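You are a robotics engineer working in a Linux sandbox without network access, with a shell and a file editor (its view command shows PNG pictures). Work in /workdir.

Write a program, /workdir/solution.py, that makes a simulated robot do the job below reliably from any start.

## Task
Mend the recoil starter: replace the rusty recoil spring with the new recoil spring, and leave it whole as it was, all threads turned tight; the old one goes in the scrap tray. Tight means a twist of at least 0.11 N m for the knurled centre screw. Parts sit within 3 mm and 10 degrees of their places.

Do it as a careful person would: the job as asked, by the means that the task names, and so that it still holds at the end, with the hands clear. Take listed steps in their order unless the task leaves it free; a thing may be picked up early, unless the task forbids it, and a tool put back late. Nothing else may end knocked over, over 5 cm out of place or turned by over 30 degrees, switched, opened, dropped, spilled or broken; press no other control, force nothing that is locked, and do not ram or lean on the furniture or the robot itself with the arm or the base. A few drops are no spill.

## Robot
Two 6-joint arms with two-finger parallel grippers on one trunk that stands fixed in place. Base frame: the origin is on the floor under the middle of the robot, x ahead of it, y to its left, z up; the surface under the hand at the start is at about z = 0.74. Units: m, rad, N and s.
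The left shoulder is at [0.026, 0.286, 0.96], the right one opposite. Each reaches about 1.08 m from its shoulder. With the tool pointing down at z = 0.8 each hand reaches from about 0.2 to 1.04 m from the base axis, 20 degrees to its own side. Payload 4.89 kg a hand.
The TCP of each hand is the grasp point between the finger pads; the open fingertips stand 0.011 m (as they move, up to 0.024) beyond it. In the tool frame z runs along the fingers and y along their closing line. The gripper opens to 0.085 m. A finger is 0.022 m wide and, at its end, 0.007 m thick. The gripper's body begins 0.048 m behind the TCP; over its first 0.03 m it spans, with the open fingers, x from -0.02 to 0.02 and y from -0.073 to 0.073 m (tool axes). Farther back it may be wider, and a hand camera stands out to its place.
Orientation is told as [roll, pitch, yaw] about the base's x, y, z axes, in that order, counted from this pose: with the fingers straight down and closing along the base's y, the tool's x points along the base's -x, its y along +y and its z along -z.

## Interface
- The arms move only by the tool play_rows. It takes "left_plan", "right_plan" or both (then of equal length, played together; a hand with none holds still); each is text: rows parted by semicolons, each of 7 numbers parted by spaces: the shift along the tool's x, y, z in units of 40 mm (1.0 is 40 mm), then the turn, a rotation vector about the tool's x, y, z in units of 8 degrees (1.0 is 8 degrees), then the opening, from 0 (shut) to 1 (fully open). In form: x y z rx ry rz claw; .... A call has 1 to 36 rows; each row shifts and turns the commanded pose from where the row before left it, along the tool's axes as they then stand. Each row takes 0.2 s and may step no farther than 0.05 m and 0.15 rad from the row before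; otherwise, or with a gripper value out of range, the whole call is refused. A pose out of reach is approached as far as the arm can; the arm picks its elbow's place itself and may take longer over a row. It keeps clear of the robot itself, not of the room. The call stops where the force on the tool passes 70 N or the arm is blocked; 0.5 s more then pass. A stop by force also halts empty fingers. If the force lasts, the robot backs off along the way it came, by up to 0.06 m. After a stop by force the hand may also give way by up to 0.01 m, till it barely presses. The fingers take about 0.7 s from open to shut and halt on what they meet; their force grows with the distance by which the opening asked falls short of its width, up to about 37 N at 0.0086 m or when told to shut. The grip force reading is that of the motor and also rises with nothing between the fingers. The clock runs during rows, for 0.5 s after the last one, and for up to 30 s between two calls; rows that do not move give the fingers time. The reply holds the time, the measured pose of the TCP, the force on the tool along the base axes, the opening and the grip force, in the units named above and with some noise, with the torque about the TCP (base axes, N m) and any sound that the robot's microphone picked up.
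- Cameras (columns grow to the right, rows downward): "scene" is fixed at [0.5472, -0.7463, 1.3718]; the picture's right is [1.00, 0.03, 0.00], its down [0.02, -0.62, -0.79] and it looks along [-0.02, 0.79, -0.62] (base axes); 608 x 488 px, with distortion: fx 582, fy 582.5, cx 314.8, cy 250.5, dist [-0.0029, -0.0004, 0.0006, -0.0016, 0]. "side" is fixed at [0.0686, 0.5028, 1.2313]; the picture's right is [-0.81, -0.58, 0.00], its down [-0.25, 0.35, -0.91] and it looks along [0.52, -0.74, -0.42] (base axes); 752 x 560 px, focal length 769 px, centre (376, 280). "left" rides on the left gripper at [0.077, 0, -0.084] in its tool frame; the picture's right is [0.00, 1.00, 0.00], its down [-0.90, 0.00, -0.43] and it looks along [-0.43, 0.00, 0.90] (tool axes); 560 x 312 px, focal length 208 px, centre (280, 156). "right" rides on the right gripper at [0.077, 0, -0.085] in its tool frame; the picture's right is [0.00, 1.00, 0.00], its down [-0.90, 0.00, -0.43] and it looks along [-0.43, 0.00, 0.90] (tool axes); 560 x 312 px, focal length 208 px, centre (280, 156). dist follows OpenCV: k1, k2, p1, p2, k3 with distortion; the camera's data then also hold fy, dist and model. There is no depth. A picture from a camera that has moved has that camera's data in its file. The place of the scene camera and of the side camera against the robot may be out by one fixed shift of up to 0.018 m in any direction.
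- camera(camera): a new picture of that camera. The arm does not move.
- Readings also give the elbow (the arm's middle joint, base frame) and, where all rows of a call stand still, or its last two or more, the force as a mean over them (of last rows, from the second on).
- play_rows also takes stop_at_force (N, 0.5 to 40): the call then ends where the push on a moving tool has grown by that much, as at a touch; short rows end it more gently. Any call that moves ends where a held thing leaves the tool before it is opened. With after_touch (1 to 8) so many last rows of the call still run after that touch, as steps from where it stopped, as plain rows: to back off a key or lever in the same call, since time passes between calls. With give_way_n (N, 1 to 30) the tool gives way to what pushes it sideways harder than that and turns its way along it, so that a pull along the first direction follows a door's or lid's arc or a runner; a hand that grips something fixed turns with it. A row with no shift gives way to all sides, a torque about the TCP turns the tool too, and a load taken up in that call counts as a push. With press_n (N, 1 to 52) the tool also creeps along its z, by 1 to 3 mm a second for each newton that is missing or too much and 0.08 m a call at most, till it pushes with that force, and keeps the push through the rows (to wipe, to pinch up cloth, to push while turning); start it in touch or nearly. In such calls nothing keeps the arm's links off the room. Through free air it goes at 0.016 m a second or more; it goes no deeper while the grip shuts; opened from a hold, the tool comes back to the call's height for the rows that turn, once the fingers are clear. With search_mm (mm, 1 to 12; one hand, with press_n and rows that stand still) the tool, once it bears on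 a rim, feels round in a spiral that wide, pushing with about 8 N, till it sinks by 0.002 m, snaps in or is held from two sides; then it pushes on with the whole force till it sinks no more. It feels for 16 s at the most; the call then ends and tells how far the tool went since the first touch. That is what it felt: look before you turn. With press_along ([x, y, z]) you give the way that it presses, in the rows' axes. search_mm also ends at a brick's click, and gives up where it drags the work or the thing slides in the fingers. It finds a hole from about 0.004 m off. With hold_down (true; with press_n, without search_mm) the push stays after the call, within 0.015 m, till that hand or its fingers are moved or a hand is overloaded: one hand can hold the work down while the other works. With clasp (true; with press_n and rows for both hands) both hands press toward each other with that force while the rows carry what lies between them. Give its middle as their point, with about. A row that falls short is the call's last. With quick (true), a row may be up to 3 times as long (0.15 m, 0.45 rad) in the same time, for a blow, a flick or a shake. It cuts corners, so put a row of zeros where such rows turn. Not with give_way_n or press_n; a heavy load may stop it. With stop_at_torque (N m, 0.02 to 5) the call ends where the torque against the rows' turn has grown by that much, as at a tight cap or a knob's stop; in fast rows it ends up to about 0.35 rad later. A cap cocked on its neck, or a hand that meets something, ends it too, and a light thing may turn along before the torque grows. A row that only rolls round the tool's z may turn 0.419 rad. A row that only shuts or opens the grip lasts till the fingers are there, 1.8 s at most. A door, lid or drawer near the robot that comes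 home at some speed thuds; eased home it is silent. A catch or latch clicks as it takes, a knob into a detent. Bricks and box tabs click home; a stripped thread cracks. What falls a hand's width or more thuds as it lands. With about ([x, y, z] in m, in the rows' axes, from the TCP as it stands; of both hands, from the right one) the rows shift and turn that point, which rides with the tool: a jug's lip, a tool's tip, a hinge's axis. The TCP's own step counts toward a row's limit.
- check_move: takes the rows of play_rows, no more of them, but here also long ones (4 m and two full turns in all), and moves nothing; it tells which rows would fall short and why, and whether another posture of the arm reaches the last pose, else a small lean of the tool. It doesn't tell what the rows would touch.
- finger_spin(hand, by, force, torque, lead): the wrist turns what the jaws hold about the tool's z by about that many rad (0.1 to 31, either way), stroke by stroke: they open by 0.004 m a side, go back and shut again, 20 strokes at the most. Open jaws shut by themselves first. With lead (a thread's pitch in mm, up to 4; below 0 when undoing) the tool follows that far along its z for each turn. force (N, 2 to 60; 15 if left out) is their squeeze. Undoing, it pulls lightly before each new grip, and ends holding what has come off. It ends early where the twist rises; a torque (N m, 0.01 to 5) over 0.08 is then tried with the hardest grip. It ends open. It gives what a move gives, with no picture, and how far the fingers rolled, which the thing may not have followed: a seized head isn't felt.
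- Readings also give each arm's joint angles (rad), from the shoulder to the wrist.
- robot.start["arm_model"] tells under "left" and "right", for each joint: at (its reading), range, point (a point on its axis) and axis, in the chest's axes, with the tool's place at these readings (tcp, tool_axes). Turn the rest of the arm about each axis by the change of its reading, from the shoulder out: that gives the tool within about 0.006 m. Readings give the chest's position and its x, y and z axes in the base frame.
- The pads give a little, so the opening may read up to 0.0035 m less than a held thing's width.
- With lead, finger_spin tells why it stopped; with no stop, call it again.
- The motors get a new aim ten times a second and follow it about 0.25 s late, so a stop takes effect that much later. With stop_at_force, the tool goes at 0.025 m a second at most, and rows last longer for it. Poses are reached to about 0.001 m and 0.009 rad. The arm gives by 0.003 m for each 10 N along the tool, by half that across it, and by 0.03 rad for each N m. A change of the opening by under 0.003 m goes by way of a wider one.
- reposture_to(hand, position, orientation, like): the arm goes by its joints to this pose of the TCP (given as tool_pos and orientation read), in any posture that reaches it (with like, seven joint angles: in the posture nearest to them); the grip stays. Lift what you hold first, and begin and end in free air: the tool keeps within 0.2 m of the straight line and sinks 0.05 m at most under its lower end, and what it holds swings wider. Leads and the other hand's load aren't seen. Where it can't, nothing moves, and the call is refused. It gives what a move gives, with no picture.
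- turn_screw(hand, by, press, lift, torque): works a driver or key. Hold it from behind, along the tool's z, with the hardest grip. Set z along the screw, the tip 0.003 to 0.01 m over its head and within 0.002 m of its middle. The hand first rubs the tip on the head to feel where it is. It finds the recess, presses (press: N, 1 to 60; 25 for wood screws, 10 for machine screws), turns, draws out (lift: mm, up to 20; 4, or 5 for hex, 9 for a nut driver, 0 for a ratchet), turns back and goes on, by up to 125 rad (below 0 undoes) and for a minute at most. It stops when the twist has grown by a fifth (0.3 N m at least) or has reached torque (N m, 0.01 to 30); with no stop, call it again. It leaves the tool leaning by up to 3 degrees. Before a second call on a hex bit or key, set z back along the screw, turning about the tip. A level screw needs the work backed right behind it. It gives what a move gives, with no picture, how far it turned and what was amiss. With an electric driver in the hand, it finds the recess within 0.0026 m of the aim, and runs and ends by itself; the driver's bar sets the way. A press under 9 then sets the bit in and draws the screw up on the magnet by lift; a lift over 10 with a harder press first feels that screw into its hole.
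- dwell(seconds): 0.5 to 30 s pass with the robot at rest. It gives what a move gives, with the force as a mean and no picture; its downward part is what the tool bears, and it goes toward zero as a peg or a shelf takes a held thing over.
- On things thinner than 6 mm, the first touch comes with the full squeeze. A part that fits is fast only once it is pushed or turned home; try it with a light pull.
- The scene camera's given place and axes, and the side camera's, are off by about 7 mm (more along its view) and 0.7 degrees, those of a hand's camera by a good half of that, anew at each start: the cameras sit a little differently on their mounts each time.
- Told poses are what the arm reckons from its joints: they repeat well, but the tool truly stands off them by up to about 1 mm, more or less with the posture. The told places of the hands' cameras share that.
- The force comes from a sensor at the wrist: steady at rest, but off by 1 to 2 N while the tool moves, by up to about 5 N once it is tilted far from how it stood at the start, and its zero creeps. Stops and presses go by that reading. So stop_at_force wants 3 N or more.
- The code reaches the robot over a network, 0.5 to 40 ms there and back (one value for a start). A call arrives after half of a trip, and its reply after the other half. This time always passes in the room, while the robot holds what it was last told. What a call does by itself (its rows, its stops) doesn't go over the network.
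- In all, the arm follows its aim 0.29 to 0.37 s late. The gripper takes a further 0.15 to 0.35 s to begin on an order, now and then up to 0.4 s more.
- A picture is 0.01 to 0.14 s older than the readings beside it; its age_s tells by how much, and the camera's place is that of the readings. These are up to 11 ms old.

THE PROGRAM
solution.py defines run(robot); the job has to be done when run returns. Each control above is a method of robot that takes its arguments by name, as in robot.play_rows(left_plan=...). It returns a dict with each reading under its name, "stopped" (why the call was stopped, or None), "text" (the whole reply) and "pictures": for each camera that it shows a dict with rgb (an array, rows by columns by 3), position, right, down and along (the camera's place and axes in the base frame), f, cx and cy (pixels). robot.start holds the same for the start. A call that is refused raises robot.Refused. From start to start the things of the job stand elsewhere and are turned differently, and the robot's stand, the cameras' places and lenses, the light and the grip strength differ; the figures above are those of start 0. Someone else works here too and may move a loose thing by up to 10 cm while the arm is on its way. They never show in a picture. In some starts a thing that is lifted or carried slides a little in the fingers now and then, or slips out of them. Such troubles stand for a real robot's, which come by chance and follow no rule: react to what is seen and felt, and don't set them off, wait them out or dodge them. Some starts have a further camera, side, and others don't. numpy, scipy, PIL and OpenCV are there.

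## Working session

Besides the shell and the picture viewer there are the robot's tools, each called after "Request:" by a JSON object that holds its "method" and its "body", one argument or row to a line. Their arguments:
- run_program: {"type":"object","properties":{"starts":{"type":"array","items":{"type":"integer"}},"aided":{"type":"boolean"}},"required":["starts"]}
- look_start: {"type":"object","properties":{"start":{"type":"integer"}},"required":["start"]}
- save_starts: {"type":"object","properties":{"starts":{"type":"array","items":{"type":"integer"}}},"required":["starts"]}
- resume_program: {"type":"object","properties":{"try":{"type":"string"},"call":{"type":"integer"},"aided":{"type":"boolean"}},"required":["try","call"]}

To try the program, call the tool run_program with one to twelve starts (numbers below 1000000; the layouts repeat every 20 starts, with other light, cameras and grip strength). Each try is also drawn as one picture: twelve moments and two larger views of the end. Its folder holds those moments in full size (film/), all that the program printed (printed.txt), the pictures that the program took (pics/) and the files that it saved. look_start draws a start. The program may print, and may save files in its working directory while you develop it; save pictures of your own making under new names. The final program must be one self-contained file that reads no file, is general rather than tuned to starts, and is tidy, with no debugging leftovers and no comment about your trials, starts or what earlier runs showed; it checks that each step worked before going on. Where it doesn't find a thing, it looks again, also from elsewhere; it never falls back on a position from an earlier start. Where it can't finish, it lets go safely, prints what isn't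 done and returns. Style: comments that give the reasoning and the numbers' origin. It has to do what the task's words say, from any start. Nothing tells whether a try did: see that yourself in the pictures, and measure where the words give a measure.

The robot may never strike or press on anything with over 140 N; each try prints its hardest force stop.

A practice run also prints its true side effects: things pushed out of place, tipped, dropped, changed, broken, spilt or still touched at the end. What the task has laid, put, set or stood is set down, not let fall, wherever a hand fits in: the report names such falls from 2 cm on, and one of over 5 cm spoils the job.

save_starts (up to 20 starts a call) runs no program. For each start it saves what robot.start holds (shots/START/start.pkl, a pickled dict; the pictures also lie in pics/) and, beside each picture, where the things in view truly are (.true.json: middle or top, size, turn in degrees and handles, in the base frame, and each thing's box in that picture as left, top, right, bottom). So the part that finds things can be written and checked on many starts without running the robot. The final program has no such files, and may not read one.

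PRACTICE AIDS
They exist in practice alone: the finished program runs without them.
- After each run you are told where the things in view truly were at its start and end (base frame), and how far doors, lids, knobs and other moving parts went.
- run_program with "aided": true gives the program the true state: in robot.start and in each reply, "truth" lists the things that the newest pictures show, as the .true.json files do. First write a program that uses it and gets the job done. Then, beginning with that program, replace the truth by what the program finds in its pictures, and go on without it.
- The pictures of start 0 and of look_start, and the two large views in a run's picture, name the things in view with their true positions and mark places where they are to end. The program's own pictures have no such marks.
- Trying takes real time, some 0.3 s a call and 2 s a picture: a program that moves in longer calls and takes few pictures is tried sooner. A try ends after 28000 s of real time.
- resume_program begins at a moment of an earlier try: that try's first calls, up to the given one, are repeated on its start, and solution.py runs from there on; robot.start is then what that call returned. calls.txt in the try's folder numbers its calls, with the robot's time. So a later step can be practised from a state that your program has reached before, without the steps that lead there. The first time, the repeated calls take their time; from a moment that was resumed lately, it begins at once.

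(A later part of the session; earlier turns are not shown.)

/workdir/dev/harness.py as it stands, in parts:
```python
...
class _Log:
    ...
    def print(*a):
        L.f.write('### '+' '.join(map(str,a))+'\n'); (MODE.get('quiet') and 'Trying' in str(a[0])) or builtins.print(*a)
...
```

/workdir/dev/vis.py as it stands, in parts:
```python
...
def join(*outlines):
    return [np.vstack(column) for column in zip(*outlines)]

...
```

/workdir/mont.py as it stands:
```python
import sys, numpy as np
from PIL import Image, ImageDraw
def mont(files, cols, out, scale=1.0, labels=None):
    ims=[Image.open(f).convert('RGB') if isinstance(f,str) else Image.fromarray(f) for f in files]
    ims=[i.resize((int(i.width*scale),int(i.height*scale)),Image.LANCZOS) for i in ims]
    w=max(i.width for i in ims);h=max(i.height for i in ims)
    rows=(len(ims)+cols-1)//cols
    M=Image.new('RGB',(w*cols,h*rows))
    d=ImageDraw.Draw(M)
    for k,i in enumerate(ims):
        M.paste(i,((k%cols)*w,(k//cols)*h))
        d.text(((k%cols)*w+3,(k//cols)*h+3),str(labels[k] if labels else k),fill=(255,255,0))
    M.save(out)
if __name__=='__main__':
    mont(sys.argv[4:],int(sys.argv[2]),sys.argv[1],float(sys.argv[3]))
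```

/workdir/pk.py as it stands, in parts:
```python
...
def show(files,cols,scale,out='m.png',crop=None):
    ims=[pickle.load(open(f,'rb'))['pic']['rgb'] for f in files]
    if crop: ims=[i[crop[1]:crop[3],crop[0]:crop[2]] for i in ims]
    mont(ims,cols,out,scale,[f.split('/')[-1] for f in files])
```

```bash
cd /workdir; sed -n 800,1200p main.py
```

```text
        """Cells of the bench, and how much bare room lies round each."""
        view, spot = next(self.views_from_high(near))
        plan = Plan(view, spot, 0.5, BENCH_Z, cell=0.005)
        bare = cv2.medianBlur(plan.has("wood").astype(np.uint8), 3)     # knots in the wood are no obstacle
        return plan.xy, cv2.distanceTransform(np.pad(bare, 1), cv2.DIST_L2, 5)[1:-1, 1:-1] * plan.cell

    def roomy_spot(self, xy, room, needed):
        """The cell near the starter that has room for the open hand, on the robot's side of the leaflet."""
        reach = np.linalg.norm(xy - self.arm.base, axis=-1)
        cost = np.linalg.norm(xy - self.post, axis=-1) + 2 * np.maximum(self.beyond(xy) + 0.03, 0)
        cost += 10 * np.maximum(0.1 - room, 0)
        cost[(room < needed) | (reach < 0.3) | (reach > REACH)] = np.inf
        if np.isinf(cost.min()):
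            raise GiveUp("there is no room on the bench")
        return xy.reshape(-1, 2)[cost.argmin()]

    def bench_spot(self, part):
        if part not in self.spots:
            xy, room = self.bench
            self.spots[part] = self.roomy_spot(xy, room, part.radius + 0.02)
            np.minimum(room, np.linalg.norm(xy - self.spots[part], axis=-1) - part.radius, out=room)
        return self.spots[part]

    def find_lane(self):
        """A spot in front of the starter where the hand can lean far over to the middle of the bench
        and some way back: bare from 0.13 m on the arm's side of it to 0.19 m on the other."""
        xy, room = self.map_bench(self.post - [0.25, 0])
        room = np.min([np.roll(room, int(cells * self.arm.side), 1) for cells in (-12, 0, 12, 24)], 0)
        return self.roomy_spot(xy, room * (xy[..., 0] < self.post[0] - 0.15), 0.06)

    # ------------------------------------------------------------ holding things

    def close_on(self, part, pose):
        self.arm.grip(0)
        axes = self.arm.axes
        self.held = Grip(part, axes.T @ (pose[:3] - self.arm.tcp), axes.T @ axes_of(pose), part.width)

    def holding(self):
        """The pads give by up to 3.5 mm. Fingers that have lost a part may shut on the post, 14 mm thick."""
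        return self.held is not None and -0.004 < self.arm.width - self.held.width < 0.003

    def check_grip(self):
        if not self.holding():
            raise Setback(f"the {self.held.part.name} is not in the fingers")

    def held_pose(self):
        return pose_of(self.arm.tcp + self.arm.axes @ self.held.place, self.arm.axes @ self.held.axes)

    def hand_for(self, place, axes):
        """The pose of the tool that gives the held part this place and these axes."""
        tool = axes @ self.held.axes.T
        return place - tool @ self.held.place, tool

    def reach_for(self, part, tcp, axes, short):
        """The last 20 mm to a part, along the fingers; they may stop so much short of their aim."""
        arm = self.arm
        arm.settle(tcp - 0.02 * axes[:, 2], axes)
        arm.move(tcp, axes, guard=TOUCH)
        if (tcp - arm.tcp) @ axes[:, 2] > short:
            raise Setback(f"the fingers met something on their way down to the {part.name}")

    def take(self, part):
        arm = self.arm
        arm.grip(part.opening)
        pose, view = self.locate(part)
        if part is REEL:    # the fingers go on its hub, between the pawls
            yaw = pawl_yaw(view, pose)
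        else:
            yaw = roomy_yaw(view, part, pose) if pose[2] == BENCH_Z else 0.0
        # Look again from just above: that is twice as exact, and shows whether it is still there.
        arm.move(point(pose, LOW_Z), about_z(yaw) @ DOWN)
        arm.settle(pose[:3] + (part.grip + 0.035) * UP, about_z(yaw) @ DOWN)
        view = arm.look()
        pose = detect(view, part, pose, 0.008, pose[2])
        if pose is None:
            raise Setback(f"the {part.name} is no longer where it was")
        if part is OLD_SPRING and apart(pose, self.post) < 0.006:
            pose[:2] = self.post    # rust on red shows poorly, and the post holds it true
        pose[5] = yaw + wrap(pawl_yaw(view, pose) - yaw, math.pi) if part is REEL else yaw
        if part is REEL and self.reel_yaw is None:
            self.reel_yaw = pose[5]
        self.reach_for(part, pose[:3] + part.grip * UP, axes_of(pose) @ DOWN, short=0.003)
        self.close_on(part, pose)
        self.check_grip()

    def lift(self):
        """Straight up, feeling for a snag, till the part passes 12 mm over the post."""
        part, pose = self.held.part, self.held_pose()
        rise = POST_TOP + 0.012 + part.hang(pose) - pose[2]
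        if rise > 0.002:
            stopped = self.arm.move_to_height(self.arm.aim[0][2] + rise, guard=3 * TOUCH)
            self.check_grip()
            if stopped:
                raise Setback(f"the {part.name} does not lift freely")

    def carry(self, xy, axes=None):
        """Bring the held part over xy, level unless axes are given.
        It goes gently, as the pawls and the coil lie loose on the reel."""
        self.lift()
        now = self.held_pose()
        self.arm.move(*self.hand_for(point(xy, now[2]), about_z(now[5]) if axes is None else axes), step=0.02)
        self.check_grip()

    def lower(self, z):
        """Down till the part bears on something. Gives how far above z its place is then."""
        self.arm.move_to_height(self.arm.tcp[2] - (self.held_pose()[2] - z) - 0.005, guard=TOUCH)
        self.check_grip()
        return self.held_pose()[2] - z

    def lower_onto(self, floor):
        return self.lower(floor + self.held.part.hang(self.held_pose()))

    def let_go(self, width):
        if self.held is not None:
            self.seen[self.held.part] = self.held_pose()
        self.held = None
        self.arm.grip(width)

    def release(self):
        self.let_go(self.held.width + 0.014)
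        self.arm.move(self.arm.tcp - 0.035 * self.arm.axes[:, 2], guard=2 * TOUCH)

    def expect(self, part, xy, z, within):
        if detect(self.arm.look(), part, xy, within, z) is None:
            raise Setback(f"the {part.name} does not show where it was put")

    def withdraw(self):
        """Set down what is held where it is, open the fingers, which may have shut on the post, and rise."""
        arm = self.arm
        if self.holding():
            arm.move_to_height(BENCH_Z, guard=TOUCH)
        if arm.claw == 0:
            self.let_go(max(arm.width + 0.014, 0.03))
        if arm.tcp[2] < LOW_Z - 0.002 and arm.move_to_height(LOW_Z, guard=3 * TOUCH):
            raise GiveUp("the hand is caught")

    def shift(self, part, put):
        """Take a part from wherever it is and put it away, afresh after each setback."""
        failed_takes = failed_puts = 0
        for _ in range(12):
            try:
                if self.holding() and failed_puts >= 2:     # the grip itself may be at fault
                    failed_puts = 0
                    self.set_aside()
                if not self.holding():
                    self.withdraw()
                    failed_takes += 1
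                    if failed_takes > 2:
                        self.set_upright(part, even_if_level=failed_takes > 3)
                    self.take(part)
                    failed_takes = failed_puts = 0
                return put(part)
            except Setback as setback:
                failed_puts += 1
                print(f"Trying again: {setback}.")
        raise GiveUp(f"the {part.name} could not be put in its place")

    def set_aside(self):
        part = self.held.part
        (self.into_stand if part is SCREW else self.onto_bench)(part)

    # ------------------------------------------------------------ parts that have fallen over

    def set_upright(self, part, even_if_level):
        """Find a part however it lies, and turn it in stages till it stands on the bench or in its stand."""
        lane, twists = None, [0, math.pi / 2, math.pi / 4, -math.pi / 4]
        for _ in range(8):
            pose, view = self.hunt(part)
            standing = slant_of(axes_of(pose))[1] < SQUARE and any(
                apart(pose, xy) < within and abs(pose[2] - z) < 0.004 for xy, within, z in self.rests(part, pose))
            if standing and not even_if_level:
                return
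            lane = self.find_lane() if lane is None else lane
            try:
                if self.turn_over(part, pose, view, lane, twists[0]) == 0:
                    return
                even_if_level, twists = False, sorted(twists, key=abs)
            except Setback as setback:
                print(f"Trying again: {setback}.")
                twists.append(twists.pop(0))    # the fingers may find room another way round
            self.withdraw()
        raise GiveUp(f"the {part.name} cannot be set upright")

    def turn_over(self, part, pose, view, lane, twist):
        """Take a part with the hand leaning toward its top, put it down leaning the other way, and give
        the tilt that it has then. Only the lane has room to lean far, so it may have to be laid there first."""
        along = -self.arm.side * math.pi / 2
        axis = axes_of(pose)[:, 2]
        middle = pose[:3] + part.middle * axis
        heading, tilt = slant_of(axes_of(pose))
        if len(part.body) == 1 and axis @ aslant(along, 0.3)[:, 2] < 0:     # either face may be up
            heading, tilt = heading + math.pi, math.pi - tilt
        if abs(wrap(tilt, math.pi / 2)) < SQUARE:
            tilt = round(tilt / (math.pi / 2)) * math.pi / 2
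        in_lane = apart(pose, lane) < 0.04
        if tilt in (0, math.pi):
            heading = along if in_lane else roomy_yaw(view, part, pose)
        if tilt < LEAN_IN_CLUTTER + LEAN_BACK:
            lean, later = min(tilt, LEAN_IN_CLUTTER), 0
        elif part is REEL:
            raise GiveUp("the rope reel has fallen over and shed its pawls")
        elif in_lane and abs(wrap(heading - along)) < 0.4 and not twist:
            # A disc on its edge holds the camera higher, so the hand can lean back till the disc topples.
            back = LEAN_BACK * (1.5 if part.radius > 0.02 and tilt > 2 else 1)
            lean, later = LEAN_IN_LANE, max(0, tilt - LEAN_IN_LANE - back)
        else:
            lean, later = 0, tilt
        if part is REEL:
            twist = wrap(pawl_yaw(view, pose) - heading, math.pi)
        lying = aslant(heading, tilt)
        self.take_fallen(part, pose_of(middle - part.middle * lying[:, 2], lying),
                         aslant(heading, lean) @ about_z(twist) @ DOWN, aslant(heading, tilt - later)[:, 2])
        if part is SCREW and later == 0:
            self.insert(part, self.stand, SOCKET_TOP + SHANK, SOCKET_TOP, np.eye(3))
        else:
            self.carry(lane, aslant(along, later))
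            self.lower_onto(BENCH_Z - 0.01)     # by touch, as it may not sit in the fingers as reckoned
        self.release()
        return later

    def take_fallen(self, part, pose, axes, later_up):
        arm = self.arm
        tcp, width = fallen_grip(part, pose, axes, later_up)
        arm.grip(width + 0.014)
        arm.travel(point(tcp - 0.02 * axes[:, 2], max(LOW_Z, tcp[2] + 0.04)), axes)
        self.reach_for(part, tcp, axes, short=0.005)
        self.close_on(part, pose)
        if arm.width > 0.008:   # it may have swung round as the fingers shut
            self.held = self.held._replace(width=arm.width)
        self.check_grip()

    # ------------------------------------------------------------ putting things away

    def onto_bench(self, part):
        spot = self.bench_spot(part)
        self.carry(spot)
        if self.lower(BENCH_Z) > 0.006:
            del self.spots[part]
            raise Setback(f"something lies where the {part.name} was to go")
        self.release()
        self.expect(part, spot, BENCH_Z, 0.015)

    def insert(self, part, xy, mouth, seat, axes=None):
        """Lower a part over a post or into a hole, which it meets at the height mouth."""
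        self.carry(xy, axes)
        self.arm.settle(*self.hand_for(point(xy, mouth + 0.004), about_z(self.held_pose()[5])))
        for _ in range(4):
            if self.lower(seat) < 0.003:
                return
            self.arm.feel_for_hole()    # it bears on a rim, or on the step of the post
            self.check_grip()
        raise Setback(f"the {part.name} does not go home")

    def into_stand(self, part):
        self.insert(part, self.stand, SOCKET_TOP + SHANK, SOCKET_TOP, np.eye(3))
        self.release()
        self.expect(part, self.stand, SOCKET_TOP, 0.003)

    def onto_post(self, part):
        axes = None
        if part is REEL:    # turned as it was; its two pawls make a half turn the same
            now = self.held_pose()[5]
            axes = about_z(now + wrap(self.reel_yaw - now, math.pi))
        self.insert(part, self.post, POST_TOP, part.seat, axes)
        self.release()
        self.expect(part, self.post, part.seat, 0.003)

    def tray_approach(self):
        """The held spring's axes, tilted no more than it takes to reach the tray's floor with 15 mm in hand."""
        if apart(self.tray, self.arm.base) < REACH:
            return np.eye(3)
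        yaw = self.arm.bearing(self.tray)
        farther = point(self.tray, TRAY_FLOOR) + 0.015 * about_z(yaw)[:, 0]
        for lean in np.arange(0, 0.61, 0.05):
            if self.arm.reaches(*self.hand_for(farther, aslant(yaw, -lean))):
                return aslant(yaw, -lean)
        raise GiveUp("the scrap tray is out of reach")

    def into_tray(self, part):
        arm = self.arm
        self.lift()
        for _ in range(3):      # the tray is loose, so see that it is still under the hand
            self.carry(self.tray, self.tray_approach())
            view = arm.look()
            view.hide(part, self.held_pose())
            tray = detect(view, TRAY, self.tray, 0.15)
            if tray is None:
                self.onto_bench(part)
                self.tray = self.seek(TRAY, self.tray)
                raise Setback("the scrap tray was not where it had been")
            moved, self.tray = apart(tray, self.tray), tray
            if moved < 0.008:
                break
        if self.lower_onto(TRAY_FLOOR) > 0.008:
            raise Setback("the rusty spring met something above the tray's floor")
        self.release()
        arm.move_to_height(LOW_Z + 0.03)
        view = arm.look()
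        tray = detect(view, TRAY, self.tray, 0.15)
        self.tray = self.seek(TRAY, self.tray) if tray is None else tray
        if detect(view, part, self.tray, 0.05, TRAY_FLOOR) is None:
            raise Setback("the rusty spring does not show in the tray")

    # ------------------------------------------------------------ the screw's thread

    def straddle_screw(self):
        """Set the open fingers square about the screw's head, and give its pose.
        The wrist drifts while it spins, so this comes before each spell of turning."""
        self.let_go(SCREW.opening)
        pose = np.array([*self.post, SCREW.seat + np.clip(self.raised, 0, THREAD), 0, 0, 0])
        self.arm.move(point(self.post, self.arm.tcp[2]), DOWN)
        self.arm.settle(pose[:3] + SCREW.grip * UP, DOWN)
        return pose

    def unscrew(self):
        arm = self.arm
        self.withdraw()
        self.look_down(self.post)
        for _ in range(12):
            pose = self.straddle_screw()
            if self.raised > THREAD:    # it should be free: a light pull tells
                self.close_on(SCREW, pose)
                if not self.holding() or not arm.move_to_height(arm.tcp[2] + 0.005, guard=TOUCH):
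                    return
                self.straddle_screw()
            # Past the thread's expected end go on by half turns, so that a free screw is not left rattling.
            angle = float(np.clip((THREAD - self.raised) / RISE_PER_RAD + 3, 3, 31))
            self.raised += arm.spin(-angle, force=30, torque=0.5) * RISE_PER_RAD
            if arm.claw == 0:           # it has come off, and is held
                self.raised = THREAD
                return self.close_on(SCREW, pose_of(arm.tcp - SCREW.grip * UP, arm.axes @ DOWN))
        raise GiveUp("the centre screw does not come off")

    def bears_twist(self):
        """Twist the screw slowly and feel whether it stands firm at more than the torque asked for."""
        arm = self.arm
        self.close_on(SCREW, self.straddle_screw())
        self.check_grip()
        stopped = arm.play(30 * [[0, 0, 0, 0, 0, 0.02 / math.radians(8)]], stop_at_torque=TIGHT)
        arm.aim = arm.tcp, arm.axes
        self.let_go(SCREW.opening)
        return "torque" in (stopped or "")

    def screw_home(self):
        arm = self.arm
        if self.raised >= THREAD:
            self.shift(SCREW, lambda part: self.insert(part, self.post, POST_TOP + SHANK, part.seat + THREAD))
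            self.raised, self.held, self.seen[SCREW] = THREAD, None, self.post
        for _ in range(8):
            if self.raised < THREAD:
                self.straddle_screw()
            self.raised -= arm.spin(31, force=15, torque=TIGHT) * RISE_PER_RAD
            if "nothing" in (arm.reading["stopped"] or ""):
                self.raised = THREAD
                raise Setback("the screw is not between the fingers")
            if arm.reading["stopped"] and self.raised < 0.0015 and self.bears_twist():
                return
        raise GiveUp("the centre screw does not come tight")

    def finish(self):
        """Set down whatever is still held, and take the hand clear."""
        try:
            if self.holding():
                self.set_aside()
        except (Setback, GiveUp) as trouble:
            print(f"The part in the fingers is set down where it is: {trouble}.")
        self.withdraw()
        self.arm.move_to_height(max(self.arm.tcp[2], 1.0))


def persist(step):
    for _ in range(2):
        try:
            return step()
        except Setback as setback:
            print(f"Trying again: {setback}.")
    step()


def run(robot):
    job = Job(robot)
    steps = job.steps()
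    try:
        while steps:
            persist(steps[0][1])
            steps.pop(0)
        print("The starter is mended, and the rusty spring is in the scrap tray.")
    except (Setback, GiveUp, robot.Refused) as trouble:
        print(f"Stopped: {trouble}. Not done: {'; '.join(name for name, _ in steps)}.")
    try:
        job.finish()
    except (Setback, GiveUp, robot.Refused) as trouble:
        print(f"The hand could not be taken clear: {trouble}.")
```

```bash
cd /workdir; cat dev/harness.py; cat mk.sh; cat an.py; ls runs | tail -20
```

```text
# ======== development harness
_run = run
class _Log:
    def __init__(s, robot):
        s.r=robot; s.Refused=robot.Refused; s.T={}; s.n=0; s.k=0; s.last=robot.start; s.f=open('log.txt','w',buffering=1); s.job=None; s.plan={}
        s.upd(robot.start); s.start={k:v for k,v in robot.start.items() if k!='truth'}; s.hist=[]
    def upd(s, r):
        k=0
        for t in r.get('truth',[]):
            if 'centre' not in t: continue
            n=t['name']
            if 'pawl' in n: n+=str(k); k+=1
            s.T[n]=t
    def inject(s,n,kw,st,h):
        import random
        H=s.job.held
        if n!='play_rows' or H is None or H[0].name not in MODE.get('drop',()): return
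        top=st.split('>')[0]
        if 'press_n' in kw or h+'_plan' not in kw or not st.endswith('move'): return
        key=(H[0].name,top)
        if top not in MODE.get('tops',('into_stand','onto_bench','into_tray','onto_post','screw_home')): return
        if key not in s.plan:
            s.plan[key]=[random.choices(['lift','carry','lower'],MODE.get('phases',(3,5,2)))[0] if random.random()<MODE.get('p',1) else None for _ in range(MODE.get('times',1))]
        if not s.plan[key]: return
        ph='lift' if 'lift>' in st else 'lower' if ('lower>' in st or 'settle>' in st) else 'carry' if 'carry>' in st else None
        rows=kw[h+'_plan'].split(';')
        if ph is None or ph!=s.plan[key][0] or len(rows)<6: return
        s.plan[key].pop(0)
        k=random.randrange(0,min(len(rows)-4,MODE.get('kmax',99) if ph=='lift' else 99))
        op='%.4f'%((H.width+0.005)/0.085)
        if MODE.get('tip') and ph=='carry':
            a=random.uniform(*MODE['tip'])*random.choice((-1,1)); m=int(abs(a)/0.14)+1; cl=rows[0].split()[6]
            s.r.play_rows(**{h+'_plan':';'.join(rows[:k]+['0 0 0 %.4f 0 0 %s'%(a/m/math.radians(8),cl)]*m+['0 0 0 0 0 0 '+cl]*2)}); s.n+=1
            rows=['0 0 0 0 0 0 0']*6; k=0
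        rows=rows[:k]+[' '.join(x.split()[:6]+[op]) for x in rows[k:k+4]]
        r=s.r.play_rows(**{**kw,h+'_plan':';'.join(rows)})
        s.r.dwell(seconds=1.5)
        r=s.r.play_rows(**{h+'_plan':'0 0 0 0 0 0 0'}); s.n+=2; s.upd(r)
        r['stopped']='the held thing left the tool'
        nm={'new spring':'new recoil spring','rusty spring':'rusty recoil spring','centre screw':'knurled centre screw'}.get(H[0].name,H[0].name)
        names=[nm]+([x for x in s.T if 'pawl' in x or 'coil'==x[-4:]] if nm=='rope reel' else [])
        seen={t['name'] for t in r.get('truth',[])}
        s.f.write('### DROP call %d z%.0f %s %s %s %d/%d: '%(s.n,r[h+'_tool_pos'][2]*1e3,H[0].name,top,ph,k,len(kw[h+'_plan'].split(';'))-2)+'; '.join('%s%s z%.0f tilt %s yaw %s'%('' if x.rstrip('01') in seen else '?',((np.array(s.T[x]['centre'][:2])-s.job.post)*1e3).round().tolist(),s.T[x]['centre'][2]*1e3,s.T[x].get('tilt'),s.T[x].get('yaw')) for x in names if x in s.T)+'\n')
        return r
    def __getattr__(s, n):
        import pickle,inspect
        f=getattr(s.r,n)
        def g(**kw):
            st=[x.function for x in inspect.stack(0)[1:]]
            st='>'.join(x for x in reversed(st[:st.index('run')]) if x not in('<lambda>','play','shift','persist','<genexpr>','<module>'))
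            h=s.job.arm.hand
            r=s.inject(n,kw,st,h) or f(**kw); s.upd(r); s.n+=1
            if n=='camera':
                a=s.job.arm
                pickle.dump({'pic':r['pictures'][kw['camera']],'p':a.tcp,'R':a.axes,'w':a.width,'truth':r.get('truth'),'mount':a.mount.copy(),'post':s.job.post,'stand':s.job.stand,'tray':s.job.tray,'st':st,'held':s.job.held and (s.job.held[0].name,*s.job.held[1:])},open('c%03d.pkl'%s.n,'wb'))
                s.f.write('%3d PIC %s\n'%(s.n,st))
            elif n!='check_move':
                p=np.array(r[h+'_tool_pos']); o=r[h+'_orientation']; R=about_z(o[2])@turn([0,o[1],0])@turn([o[0],0,0])@DOWN
                l='%3d %6.1f %s p%s o%s w%.1f F%s'%(s.n,r['time_s'],st,(p*1e3).round(1).tolist(),np.round(o,2).tolist(),r[h+'_grip_width']*1e3,r[h+'_ft_force'])
                H=s.job.held
                if H is not None:
                    nm,dz={'new spring':('new recoil spring',.0065),'rusty spring':('rusty recoil spring',.0065),'rope reel':('rope reel',.018),'cam plate':('cam plate',.006),'centre screw':('knurled centre screw',.001)}.get(H[0].name,('',0))
                    if nm in s.T:
                        t=s.T[nm]; b=np.array(t['centre'])-dz*(R@H[2])[:,2]
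                        l+=' HELD %s true%s est%s tilt %s/%.0f'%(nm[:5],((R.T@(b-p))*1e3).round(1).tolist(),(H[1]*1e3).round(1).tolist(),t.get('tilt'),math.degrees(np.linalg.norm(pose_of(p,R@H[2])[3:5])))
                ex=[x for x in r['text'].split('\n') if 'joints allow' not in x and not x.startswith(('left_','right_','chest','time','strokes','stops so far'))]
                if ex: l+=' !! '+' | '.join(ex)[:420]
                s.f.write(l+'\n')
            s.hist.append((n,st,dict(s.T)))
            return {k:v for k,v in r.items() if k!='truth'}
        return g
def run(robot):
    import builtins,pickle,traceback
    global Job,print,fallen_pose,detect,fit
    FP,DE,FI=fallen_pose,detect,fit
    sup=[]
    def fit(*a,**k):
        r=FI(*a,**k); sup.append(r[1]); return r
    def detect(view,thing,near,within,z=BENCH_Z):
        sup.clear(); p=DE(view,thing,near,within,z)
        L.f.write('    DET %s z%.3f sup %s off %s\n'%(thing.name,z,'%.2f'%max(sup) if sup else '-',p is not None and '%.1f'%(apart(p,near)*1e3))); return p
    def fallen_pose(views,part,near,within,ro=()):
        p,a=FP(views,part,near,within,ro)
        nm,dz={'new spring':('new recoil spring',.0065),'rusty spring':('rusty recoil spring',.0065),'rope reel':('rope reel',.018),'cam plate':('cam plate',.006),'centre screw':('knurled centre screw',.001),'friction coil':('friction coil',.008)}[part.name]
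        t=L.T.get(nm)
        pickle.dump((part.name,np.array(near),within,len(views),t),open('f%03d.pkl'%L.n,'wb'))
        L.f.write('### FALLEN %d %s views %d like %.2f '%(L.n,part.name,len(views),a)+('' if p is None or t is None else 'err %s slant %s true %s z%.0f tilt %s'%(((p[:3]+dz*axes_of(p)[:,2]-t['centre'])*1e3).round(1).tolist(),np.degrees(slant_of(axes_of(p))).round().tolist(),((np.array(t['centre'][:2])-L.job.post)*1e3).round().tolist(),t['centre'][2]*1e3,t.get('tilt')))+'\n')
        return p,a
    L=_Log(robot); J=Job
    def mk(r):
        L.job=J(r)
        if 'steps' in MODE:
            S=L.job.steps(); L.job.steps=lambda:[S[i] if isinstance(i,int) else (i,lambda i=i:eval(i,globals(),{'j':L.job})) for i in MODE['steps']]
        return L.job
    Job=mk
    def print(*a):
        L.f.write('### '+' '.join(map(str,a))+'\n'); (MODE.get('quiet') and 'Trying' in str(a[0])) or builtins.print(*a)
    try: _run(L)
    except Exception: print(traceback.format_exc())
    finally:
        Job=J; fallen_pose,detect,fit=FP,DE,FI
        L.f.write('post %s stand %s mount %s spots %s\n'%(L.job.post,L.job.stand,L.job.arm.mount.round(4),{k.name:v.round(3).tolist() for k,v in L.job.spots.items()}))
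        pickle.dump(L.hist,open('hist.pkl','wb'))
#!/bin/sh
(cat /workdir/main.py; echo; echo "MODE=dict($1)"; cat /workdir/dev/harness.py) > /workdir/solution.py && python3 -m py_compile /workdir/solution.py
import sys,re,glob,numpy as np
# brief account of harness runs: prints, searches, grips and releases of fallen parts
for d in sys.argv[1:]:
  for f in sorted(glob.glob('runs/%s*/log.txt'%d),key=lambda x:(x.split('_')[0],int(re.findall(r'start(\d+)',x)[0]))):
    print('==',f)
    for l in open(f):
        l=l.rstrip()
        m=re.search(r'true\[(.*?)\] est\[(.*?)\] tilt (\S+)/(\d+)',l)
        show=l.startswith('###') and 'mended' not in l and 'left the tool' not in l and 'does not stand' not in l or 'feel_for_hole' in l
        if m and 'let_go' not in l and 'w0.0' not in l and re.search('lower|lift',l):
            e=np.array(eval(m[1]))-np.array(eval(m[2]))
            if abs(e).max()>2.5 or abs(float(m[3])-float(m[4]))>4: show=True
        if '!!' in l and not re.search('fingers rolled|changed by as much|torque grew|left the tool',l): show=True
        l=re.sub(r'move_to_height>|>move\b|set_upright>| HELD \w+|stopped in row \d+ \(left hand\): | \d+\.\d (?=[a-z])',lambda m:' ' if m[0][1].isdigit() else '',l)
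        if show: print(re.sub(r'the commanded pose.*|the force on the tool changed.*','',l)[:260])
025_start24
025_start27
025_start28
026_start25
026_start30
026_start31
027_start103
027_start107
027_start110
028_start103
029_start0
029_start2
029_start9
030_start1
030_start13
031_start1
031_start13
032_start14
032_start17
032_start3
```

```bash
cd /workdir; cat > dev/det.py <<'E'
import sys,re,glob,collections,numpy as np
D=collections.defaultdict(list)
for d in sys.argv[1:]:
  for f in sorted(glob.glob('runs/%s*/log.txt'%d)):
    st=''
    for l in open(f):
        m=re.match(r'\s*(\d+) PIC (.*)',l)
        if m: n=m[1]; st=m[2]
        m=re.match(r'\s+DET (.*) z(\S+) sup (\S+) off (\S+)',l)
        if m:
            key=(m[1],m[2],'>'.join(x for x in st.split('>') if x in('locate','take','expect','seek','into_tray','calibrate')))
            D[key].append((m[3],m[4],f.split('/')[1]+':'+n))
for k in sorted(D):
    ok=[float(s) for s,o,_ in D[k] if o!='False']
    bad=[(s,w) for s,o,w in D[k] if o=='False' and s!='-']
    print(k,len(D[k]),'ok',np.round(sorted(ok),2).tolist()[:6],'max',max(ok) if ok else None,'bad',bad[:6],'none',sum(s=='-' for s,_,_ in D[k]))
E
python3 dev/det.py 029 030 031 032
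```

```text
('cam plate', '0.740', 'expect') 2 ok [1.0, 1.0] max 1.0 bad [] none 0
('cam plate', '0.740', 'take') 11 ok [1.0, 1.0, 1.0, 1.0, 1.0, 1.0] max 1.0 bad [('0.52', '032_start17:190'), ('0.48', '032_start17:197'), ('0.50', '032_start17:212'), ('1.00', '032_start17:403')] none 1
('cam plate', '0.740', 'take>locate') 18 ok [0.65, 0.67, 0.67, 0.71, 1.0, 1.0] max 1.0 bad [('0.32', '032_start14:140'), ('0.33', '032_start14:143')] none 1
('cam plate', '0.809', 'expect') 2 ok [1.0, 1.0] max 1.0 bad [] none 0
('cam plate', '0.809', 'take') 2 ok [1.0, 1.0] max 1.0 bad [] none 0
('cam plate', '0.809', 'take>locate') 20 ok [1.0, 1.0] max 1.0 bad [] none 18
('centre screw', '0.762', 'expect') 4 ok [0.65, 0.81, 0.94, 0.96] max 0.96 bad [] none 0
('centre screw', '0.762', 'take') 8 ok [0.77, 0.77, 0.79, 0.85, 0.85, 0.92] max 0.94 bad [] none 0
('centre screw', '0.762', 'take>locate') 24 ok [0.81, 0.85, 0.85, 0.88, 0.9, 0.92] max 1.0 bad [('0.65', '029_start0:68'), ('0.62', '029_start0:71'), ('0.56', '032_start17:68'), ('0.46', '032_start17:71')] none 12
('centre screw', '0.828', 'take>locate') 24 ok [] max None bad [] none 24
('new spring', '0.740', 'expect') 3 ok [1.0, 1.0, 1.0] max 1.0 bad [] none 0
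('new spring', '0.740', 'seek') 10 ok [0.47, 0.51, 0.58, 0.61, 0.69, 0.97] max 1.0 bad [] none 0
('new spring', '0.740', 'take') 12 ok [1.0, 1.0, 1.0, 1.0, 1.0, 1.0] max 1.0 bad [] none 0
('new spring', '0.740', 'take>locate') 20 ok [0.92, 0.96, 0.97, 0.97, 0.97, 0.99] max 1.0 bad [] none 2
('new spring', '0.754', 'expect') 2 ok [0.82, 0.83] max 0.83 bad [] none 0
('new spring', '0.754', 'take>locate') 20 ok [] max None bad [] none 20
('rope reel', '0.740', 'expect') 2 ok [0.96, 1.0] max 1.0 bad [] none 0
('rope reel', '0.740', 'take') 2 ok [0.99, 0.99] max 0.99 bad [] none 0
('rope reel', '0.740', 'take>locate') 2 ok [0.99, 1.0] max 1.0 bad [] none 0
('rope reel', '0.767', 'expect') 2 ok [0.99, 1.0] max 1.0 bad [] none 0
('rope reel', '0.767', 'take') 2 ok [1.0, 1.0] max 1.0 bad [] none 0
('rope reel', '0.767', 'take>locate') 4 ok [1.0, 1.0] max 1.0 bad [] none 2
('rusty spring', '0.740', 'take') 2 ok [0.51, 0.71] max 0.71 bad [] none 0
('rusty spring', '0.740', 'take>locate') 4 ok [0.68, 0.69, 0.71, 0.88] max 0.88 bad [] none 0
('rusty spring', '0.744', 'into_tray') 2 ok [0.9, 0.99] max 0.99 bad [] none 0
('rusty spring', '0.744', 'take>locate') 4 ok [] max None bad [('0.75', '032_start17:294'), ('0.67', '032_start17:296')] none 2
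('rusty spring', '0.754', 'take') 2 ok [0.28, 0.39] max 0.39 bad [] none 0
('rusty spring', '0.754', 'take>locate') 6 ok [0.38, 0.43] max 0.43 bad [] none 4
('scrap tray', '0.740', 'into_tray') 4 ok [0.98, 1.0, 1.0, 1.0] max 1.0 bad [] none 0
('scrap tray', '0.740', 'seek') 10 ok [0.94, 1.0, 1.0, 1.0, 1.0, 1.0] max 1.0 bad [] none 0
('screw stand', '0.740', 'calibrate') 10 ok [1.0, 1.0, 1.0, 1.0, 1.0, 1.0] max 1.0 bad [] none 0
('screw stand', '0.740', 'seek') 10 ok [0.98, 1.0, 1.0, 1.0, 1.0, 1.0] max 1.0 bad [] none 0
('starter', '0.740', 'seek') 10 ok [0.72, 0.77, 0.89, 0.89, 0.89, 0.9] max 0.98 bad [] none 0
```

```bash
cd /workdir; cat dev/u.py; cat pk.py; cat dev/t4.py; cat dev/t5.py
```

```text
import sys,re,glob,pickle,math,numpy as np,cv2
sys.path.insert(0,'/workdir')
import main as M
from mont import mont
def pics(pat,key=''):
    for f in sorted(glob.glob('/workdir/runs/%s/log.txt'%pat)):
        for l in open(f):
            m=re.match(r'\s*(\d+) PIC (\S+)',l)
            if m and re.search(key,m[2]): yield f[:-7]+'c%03d.pkl'%int(m[1]),m[2]
def load(f):
    D=pickle.load(open(f,'rb')); D['f']=f
    D['v']=M.View(D['pic'],D['p'],D['R'],D['w'],D['mount'])
    return D
_H={}
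def truth(f):
    d=f[:f.rindex('/')]
    if d not in _H: _H[d]=pickle.load(open(d+'/hist.pkl','rb'))
    D=pickle.load(open(f,'rb'))
    k=[i for i,h in enumerate(_H[d]) if h[0]=='camera'][sorted(glob.glob(d+'/c*.pkl'),key=lambda x:int(re.findall(r'c(\d+)\.pkl',x)[0])).index(f)]
    return _H[d][k][2]
def tag(f): return f.split('/')[-2][0:3]+'_'+f.split('start')[-1].replace('.pkl','')
NM={'new spring':'new recoil spring','rusty spring':'rusty recoil spring','centre screw':'knurled centre screw'}
DZ={'new spring':.0065,'rusty spring':.0065,'rope reel':.018,'cam plate':.006,'centre screw':.001,'friction coil':.008}
def ht(p):
    a=M.axes_of(p)[:,2]; return round(math.degrees(math.atan2(a[1],a[0]))),round(math.degrees(math.acos(np.clip(a[2],-1,1))))
def err(part,p,T):
    t=T[NM.get(part.name,part.name)]
    return ((p[:3]+DZ[part.name]*M.axes_of(p)[:,2]-t['centre'])*1e3).round(1).tolist(),'z%.3f'%t['centre'][2],'head,tilt',ht(p),'true tilt',t.get('tilt'),'yaw',t.get('yaw')
def draw(D,part,p,half=45,size=270):
    v=D['v']; c=v.pixels(p[:3]); k=size/2/half
    A=np.array([[k,0,size/2-k*c[0]],[0,k,size/2-k*c[1]]]); im=cv2.warpAffine(D['pic']['rgb'],A,(size,size))
    for r in v.pixels(part.rims_at(p)):
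        cv2.polylines(im,[cv2.convexHull((r@A[:,:2].T+A[:,2]).round().astype(np.int32))],True,(255,0,255),1)
    return im
import pickle,sys
from mont import mont
def show(files,cols,scale,out='m.png',crop=None):
    ims=[pickle.load(open(f,'rb'))['pic']['rgb'] for f in files]
    if crop: ims=[i[crop[1]:crop[3],crop[0]:crop[2]] for i in ims]
    mont(ims,cols,out,scale,[f.split('/')[-1] for f in files])
from u import *
import os
def fset(run,n):
    d='/workdir/runs/%s/'%run
    name,near,within,k,t=pickle.load(open(d+'f%03d.pkl'%n,'rb'))
    fs=[f for f in sorted(glob.glob(d+'c*.pkl'),key=lambda x:int(re.findall(r'c(\d+)\.pkl',x)[0])) if int(re.findall(r'c(\d+)\.pkl',f)[0])<=n]
    Ds=[]
    for f in fs[::-1]:
        if len(Ds)==k: break
        D=load(f)
        if k==3 and within<0.2 or 'leads' in D['st']: Ds.insert(0,D)
    part=[p for p in vars(M).values() if isinstance(p,M.Part) and p.name==name][0]
    return Ds,part,near,within,t
if __name__=='__main__':
    ims=[]
    for a in sys.argv[1:]:
        run,n=a.split(':'); Ds,part,near,within,t=fset(run,int(n))
        p,s=M.fallen_pose([D['v'] for D in Ds],part,near,within)
        print(a,s,p is not None and (p[:3].round(3),ht(p)),t and t['centre'])
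        for D in Ds:
            v=D['v']; im=D['pic']['rgb'].copy()
            if p is not None:
                for r in v.pixels(part.rims_at(p)): cv2.polylines(im,[cv2.convexHull(r.round().astype(np.int32))],True,(255,0,255),1)
            ims.append(im)
        for D in Ds:
            v=D['v']; o=np.zeros_like(D['pic']['rgb'])
            for c in part.body[::-1]: o[v.has[c.colour]]=(255,255,255) if c.colour==part.widest.colour else (0,100,255)
            o[v.clear==0]=o[v.clear==0]//3+np.array([60,0,0],np.uint8); ims.append(o)
    mont(ims,3,'/workdir/m.png',1.0)
from t4 import *
import time
for pat in sys.argv[1:]:
  for f in sorted(glob.glob('/workdir/runs/%s*/f*.pkl'%pat)):
    run=f.split('/')[-2]; n=int(re.findall(r'f(\d+)\.pkl',f)[0])
    Ds,part,near,within,t=fset(run,n); t0=time.time()
    p,s=M.fallen_pose([D['v'] for D in Ds],part,near,within)
    e=None if p is None else ((p[:3]+DZ[part.name]*M.axes_of(p)[:,2]-t['centre'])*1e3).round(1).tolist()
    print(run[:3]+run[9:],n,part.name[:5],len(Ds),'%.2f'%s,e,p is not None and ht(p)[1],'true',t.get('tilt'),'d%.0f'%(M.apart(near,t['centre'])*1e3),'%.0fs'%(time.time()-t0))
```

```bash
cd /workdir; grep -n -E '^\s*(18[0-9]|19[0-9]|20[0-9]|21[0-9]|40[0-6]) |###' runs/032_start17/log.txt | cut -c1-220 | sed -n 1,90p
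```

```text
66:### DROP call 62 z871 centre screw into_stand carry 1/9: [-3.0, -142.0] z767 tilt 141 yaw -72.0
68:### Trying again: the held thing left the tool.
76:### Trying again: the centre screw does not stand where it was.
82:### Trying again: the centre screw does not stand where it was.
90:### FALLEN 78 centre screw views 3 like 0.79 err [0.1, -0.2, -0.5] slant [-102.0, 147.0] true [-3.0, -142.0] z767 tilt 141
97:### FALLEN 84 centre screw views 3 like 0.78 err [-0.3, -0.5, -0.7] slant [-104.0, 149.0] true [-3.0, -142.0] z767 tilt 141
121:### FALLEN 107 centre screw views 3 like 0.64 err [-0.5, 0.5, 0.6] slant [-57.0, 177.0] true [-178.0, 146.0] z753 tilt 180
142:### FALLEN 127 centre screw views 3 like 0.81 err [-0.6, 0.3, 0.9] slant [-50.0, 60.0] true [-175.0, 177.0] z750 tilt 51
199:### DROP call 179 z862 cam plate onto_bench carry 4/10: [-37.0, 106.0] z750 tilt 9 yaw -89.0
200:180  542.4 onto_bench>carry>move p[449.4, 267.8, 862.1] o[0.0, -0.0, -0.0] w0.0 F[0.3, 0.1, 0.5] HELD cam p true[-23.2, -41.8, 118.2] est[0.1, -0.1, 29.0] tilt 9/0
201:### Trying again: the held thing left the tool.
202:181  543.9 withdraw>let_go>grip p[449.4, 267.8, 862.1] o[0.0, -0.0, -0.0] w30.0 F[1.0, 0.1, 0.0]
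203:182  545.8 withdraw>move_to_height>move p[449.4, 267.8, 879.7] o[0.0, -0.0, -0.0] w30.0 F[1.3, 0.6, -0.3]
204:183  547.5 take>grip p[449.4, 267.8, 879.6] o[0.0, -0.0, -0.0] w40.0 F[1.4, 0.1, -0.2]
205:184  548.8 take>locate>look_down>travel>move p[449.4, 267.8, 879.6] o[0.0, -0.0, -0.0] w40.0 F[1.0, 0.3, -0.3]
206:185 PIC take>locate>look_down>look
209:186  550.4 take>locate>look_down>travel>move p[474.2, 224.9, 879.6] o[0.0, 0.0, 0.0] w40.0 F[0.4, 0.4, 0.8]
210:187 PIC take>locate>look_down>look
213:188  554.0 take>move p[473.9, 225.1, 879.6] o[-0.0, -0.0, -1.57] w40.0 F[1.2, -0.3, 0.6]
214:189  558.3 take>settle>move p[473.4, 225.0, 804.9] o[-0.0, -0.0, -1.57] w40.0 F[0.8, 0.0, 0.5]
215:190 PIC take>look
217:### Trying again: the cam plate is no longer where it was.
218:191  562.7 withdraw>move_to_height>move p[473.2, 224.9, 879.6] o[-0.0, -0.0, -1.57] w40.0 F[0.7, 0.2, 0.5]
219:192  563.6 take>grip p[473.2, 224.9, 879.6] o[-0.0, -0.0, -1.57] w40.0 F[0.6, 0.2, 0.2]
220:193  567.1 take>locate>look_down>travel>move p[473.2, 224.9, 879.5] o[0.0, -0.0, 0.0] w40.0 F[1.0, 0.2, -0.1]
221:194 PIC take>locate>look_down>look
224:195  570.7 take>move p[473.0, 224.8, 879.5] o[-0.0, -0.0, -1.56] w40.0 F[1.0, -0.6, 0.6]
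225:196  575.0 take>settle>move p[473.3, 225.0, 805.0] o[0.0, 0.0, -1.57] w40.0 F[1.4, 0.4, -0.2]
226:197 PIC take>look
228:### Trying again: the cam plate is no longer where it was.
229:198  579.4 withdraw>move_to_height>move p[473.2, 224.9, 880.6] o[0.0, 0.0, -1.57] w40.0 F[0.5, -0.4, 0.6]
230:199  581.0 set_upright>hunt>grip p[473.2, 224.9, 880.6] o[0.0, 0.0, -1.57] w85.3 F[0.9, 0.1, 0.1]
231:200  582.4 set_upright>hunt>look_down>travel>move p[473.2, 224.9, 880.6] o[0.0, 0.0, -1.57] w85.3 F[0.7, 0.3, 0.8]
232:201 PIC set_upright>hunt>look_down>look
233:202  585.9 set_upright>hunt>look_down>travel>move p[473.0, 224.9, 880.5] o[-0.0, 0.0, -0.0] w85.3 F[1.5, -0.3, 0.3]
234:203 PIC set_upright>hunt>look_down>look
235:204  589.5 set_upright>hunt>look_down>travel>move p[472.9, 224.9, 880.4] o[0.0, 0.0, 1.57] w85.3 F[1.0, 0.4, 0.0]
236:205 PIC set_upright>hunt>look_down>look
237:### FALLEN 205 cam plate views 3 like 0.93 err [0.3, -0.8, -0.1] slant [70.0, 8.0] true [-37.0, 106.0] z750 tilt 9
238:206  592.6 take>grip p[472.9, 224.9, 880.4] o[0.0, 0.0, 1.57] w40.5 F[0.7, 0.8, 0.5]
239:207  596.1 take>locate>look_down>travel>move p[473.6, 224.2, 880.3] o[0.0, 0.0, 0.0] w40.5 F[0.9, 0.0, 0.4]
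240:208 PIC take>locate>look_down>look
243:209  599.7 take>move p[473.8, 225.6, 880.1] o[0.0, -0.0, -1.57] w40.5 F[1.4, -0.1, 0.1]
244:210  604.0 take>settle>move p[473.8, 225.9, 803.4] o[-0.0, 0.0, -1.57] w40.5 F[0.8, 0.0, 0.5]
245:211  605.3 take>settle>move p[473.1, 225.0, 803.5] o[-0.0, 0.0, -1.57] w40.5 F[1.4, -0.1, 0.3]
246:212 PIC take>look
248:### Trying again: the cam plate is no longer where it was.
249:213  609.7 withdraw>move_to_height>move p[473.0, 224.7, 880.2] o[-0.0, 0.0, -1.57] w40.5 F[-0.1, 0.6, 0.3]
250:214  611.2 set_upright>hunt>grip p[473.0, 224.7, 880.2] o[-0.0, 0.0, -1.57] w85.3 F[0.4, 0.8, 0.3]
251:215  612.5 set_upright>hunt>look_down>travel>move p[473.0, 224.7, 880.2] o[-0.0, 0.0, -1.57] w85.3 F[-0.1, 0.1, 0.0]
252:216 PIC set_upright>hunt>look_down>look
253:217  616.0 set_upright>hunt>look_down>travel>move p[473.7, 225.1, 880.1] o[0.0, -0.0, 0.01] w85.3 F[1.0, -0.3, 0.3]
254:218 PIC set_upright>hunt>look_down>look
255:219  619.5 set_upright>hunt>look_down>travel>move p[473.5, 225.1, 880.1] o[0.0, -0.0, 1.57] w85.3 F[0.5, 0.3, -0.3]
257:### FALLEN 220 cam plate views 3 like 0.92 err [0.6, -1.3, -0.2] slant [61.0, 8.0] true [-37.0, 106.0] z750 tilt 9
333:### DROP call 288 z857 rusty spring into_tray carry 10/16: [-29.0, -217.0] z751 tilt 11 yaw -90.0
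335:### Trying again: the held thing left the tool.
388:### DROP call 330 z858 new spring onto_post carry 2/12: [-151.0, -65.0] z747 tilt 0 yaw -79.0
390:### Trying again: the held thing left the tool.
461:### DROP call 390 z862 cam plate onto_post carry 3/11: [-52.0, 131.0] z746 tilt 0 yaw -87.0
463:### Trying again: the held thing left the tool.
476:400  981.2 take>settle>move p[457.6, 250.5, 803.2] o[0.0, 0.0, -0.78] w40.0 F[0.4, 0.1, 1.3]
477:401  982.5 take>settle>move p[457.5, 250.7, 804.1] o[-0.0, -0.0, -0.79] w40.0 F[0.8, -0.1, 1.2]
478:402  983.8 take>settle>move p[457.5, 250.7, 804.1] o[-0.0, -0.0, -0.79] w40.0 F[0.7, -0.3, 1.0]
479:403 PIC take>look
481:### Trying again: the cam plate is no longer where it was.
482:404  988.2 withdraw>move_to_height>move p[456.3, 250.4, 878.9] o[-0.0, -0.0, -0.79] w40.0 F[0.8, 0.3, 0.7]
483:405  989.1 take>grip p[456.3, 250.4, 878.8] o[-0.0, -0.0, -0.79] w40.0 F[0.9, 0.4, 0.8]
484:406  991.4 take>locate>look_down>travel>move p[456.2, 250.5, 879.5] o[0.0, 0.0, 0.0] w40.0 F[0.6, 0.3, 0.2]
488:### Trying again: the cam plate does not stand where it was.
496:### FALLEN 414 cam plate views 3 like 0.93 err [-0.3, 0.5, 0.4] slant [156.0, 1.0] true [-102.0, 170.0] z746 tilt 0
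503:### FALLEN 420 cam plate views 3 like 0.91 err [0.3, 0.4, 1.1] slant [-3.0, 2.0] true [-102.0, 170.0] z746 tilt 0
540:### DROP call 451 z870 centre screw screw_home carry 2/9: [-27.0, -105.0] z752 tilt 90 yaw 169.0
542:### Trying again: the held thing left the tool.
550:### Trying again: the centre screw does not stand where it was.
556:### Trying again: the centre screw does not stand where it was.
564:### FALLEN 467 centre screw views 3 like 0.77 err [-0.2, 0.8, -0.1] slant [74.0, 89.0] true [-27.0, -105.0] z752 tilt 90
571:### FALLEN 473 centre screw views 3 like 0.76 err [-0.2, 1.6, -0.0] slant [79.0, 84.0] true [-27.0, -105.0] z752 tilt 90
597:### FALLEN 498 centre screw views 3 like 0.65 err [-0.8, -0.3, 0.0] slant [-92.0, 90.0] true [-172.0, -0.0] z752 tilt 90
649:### The starter is mended, and the rusty spring is in the scrap tray.
```

```bash
cd /workdir; python3 -c "
import pk
pk.show(['runs/032_start17/c%03d.pkl'%n for n in (190,197,212,403)],2,1.3)"
```

```text
(no output)
```

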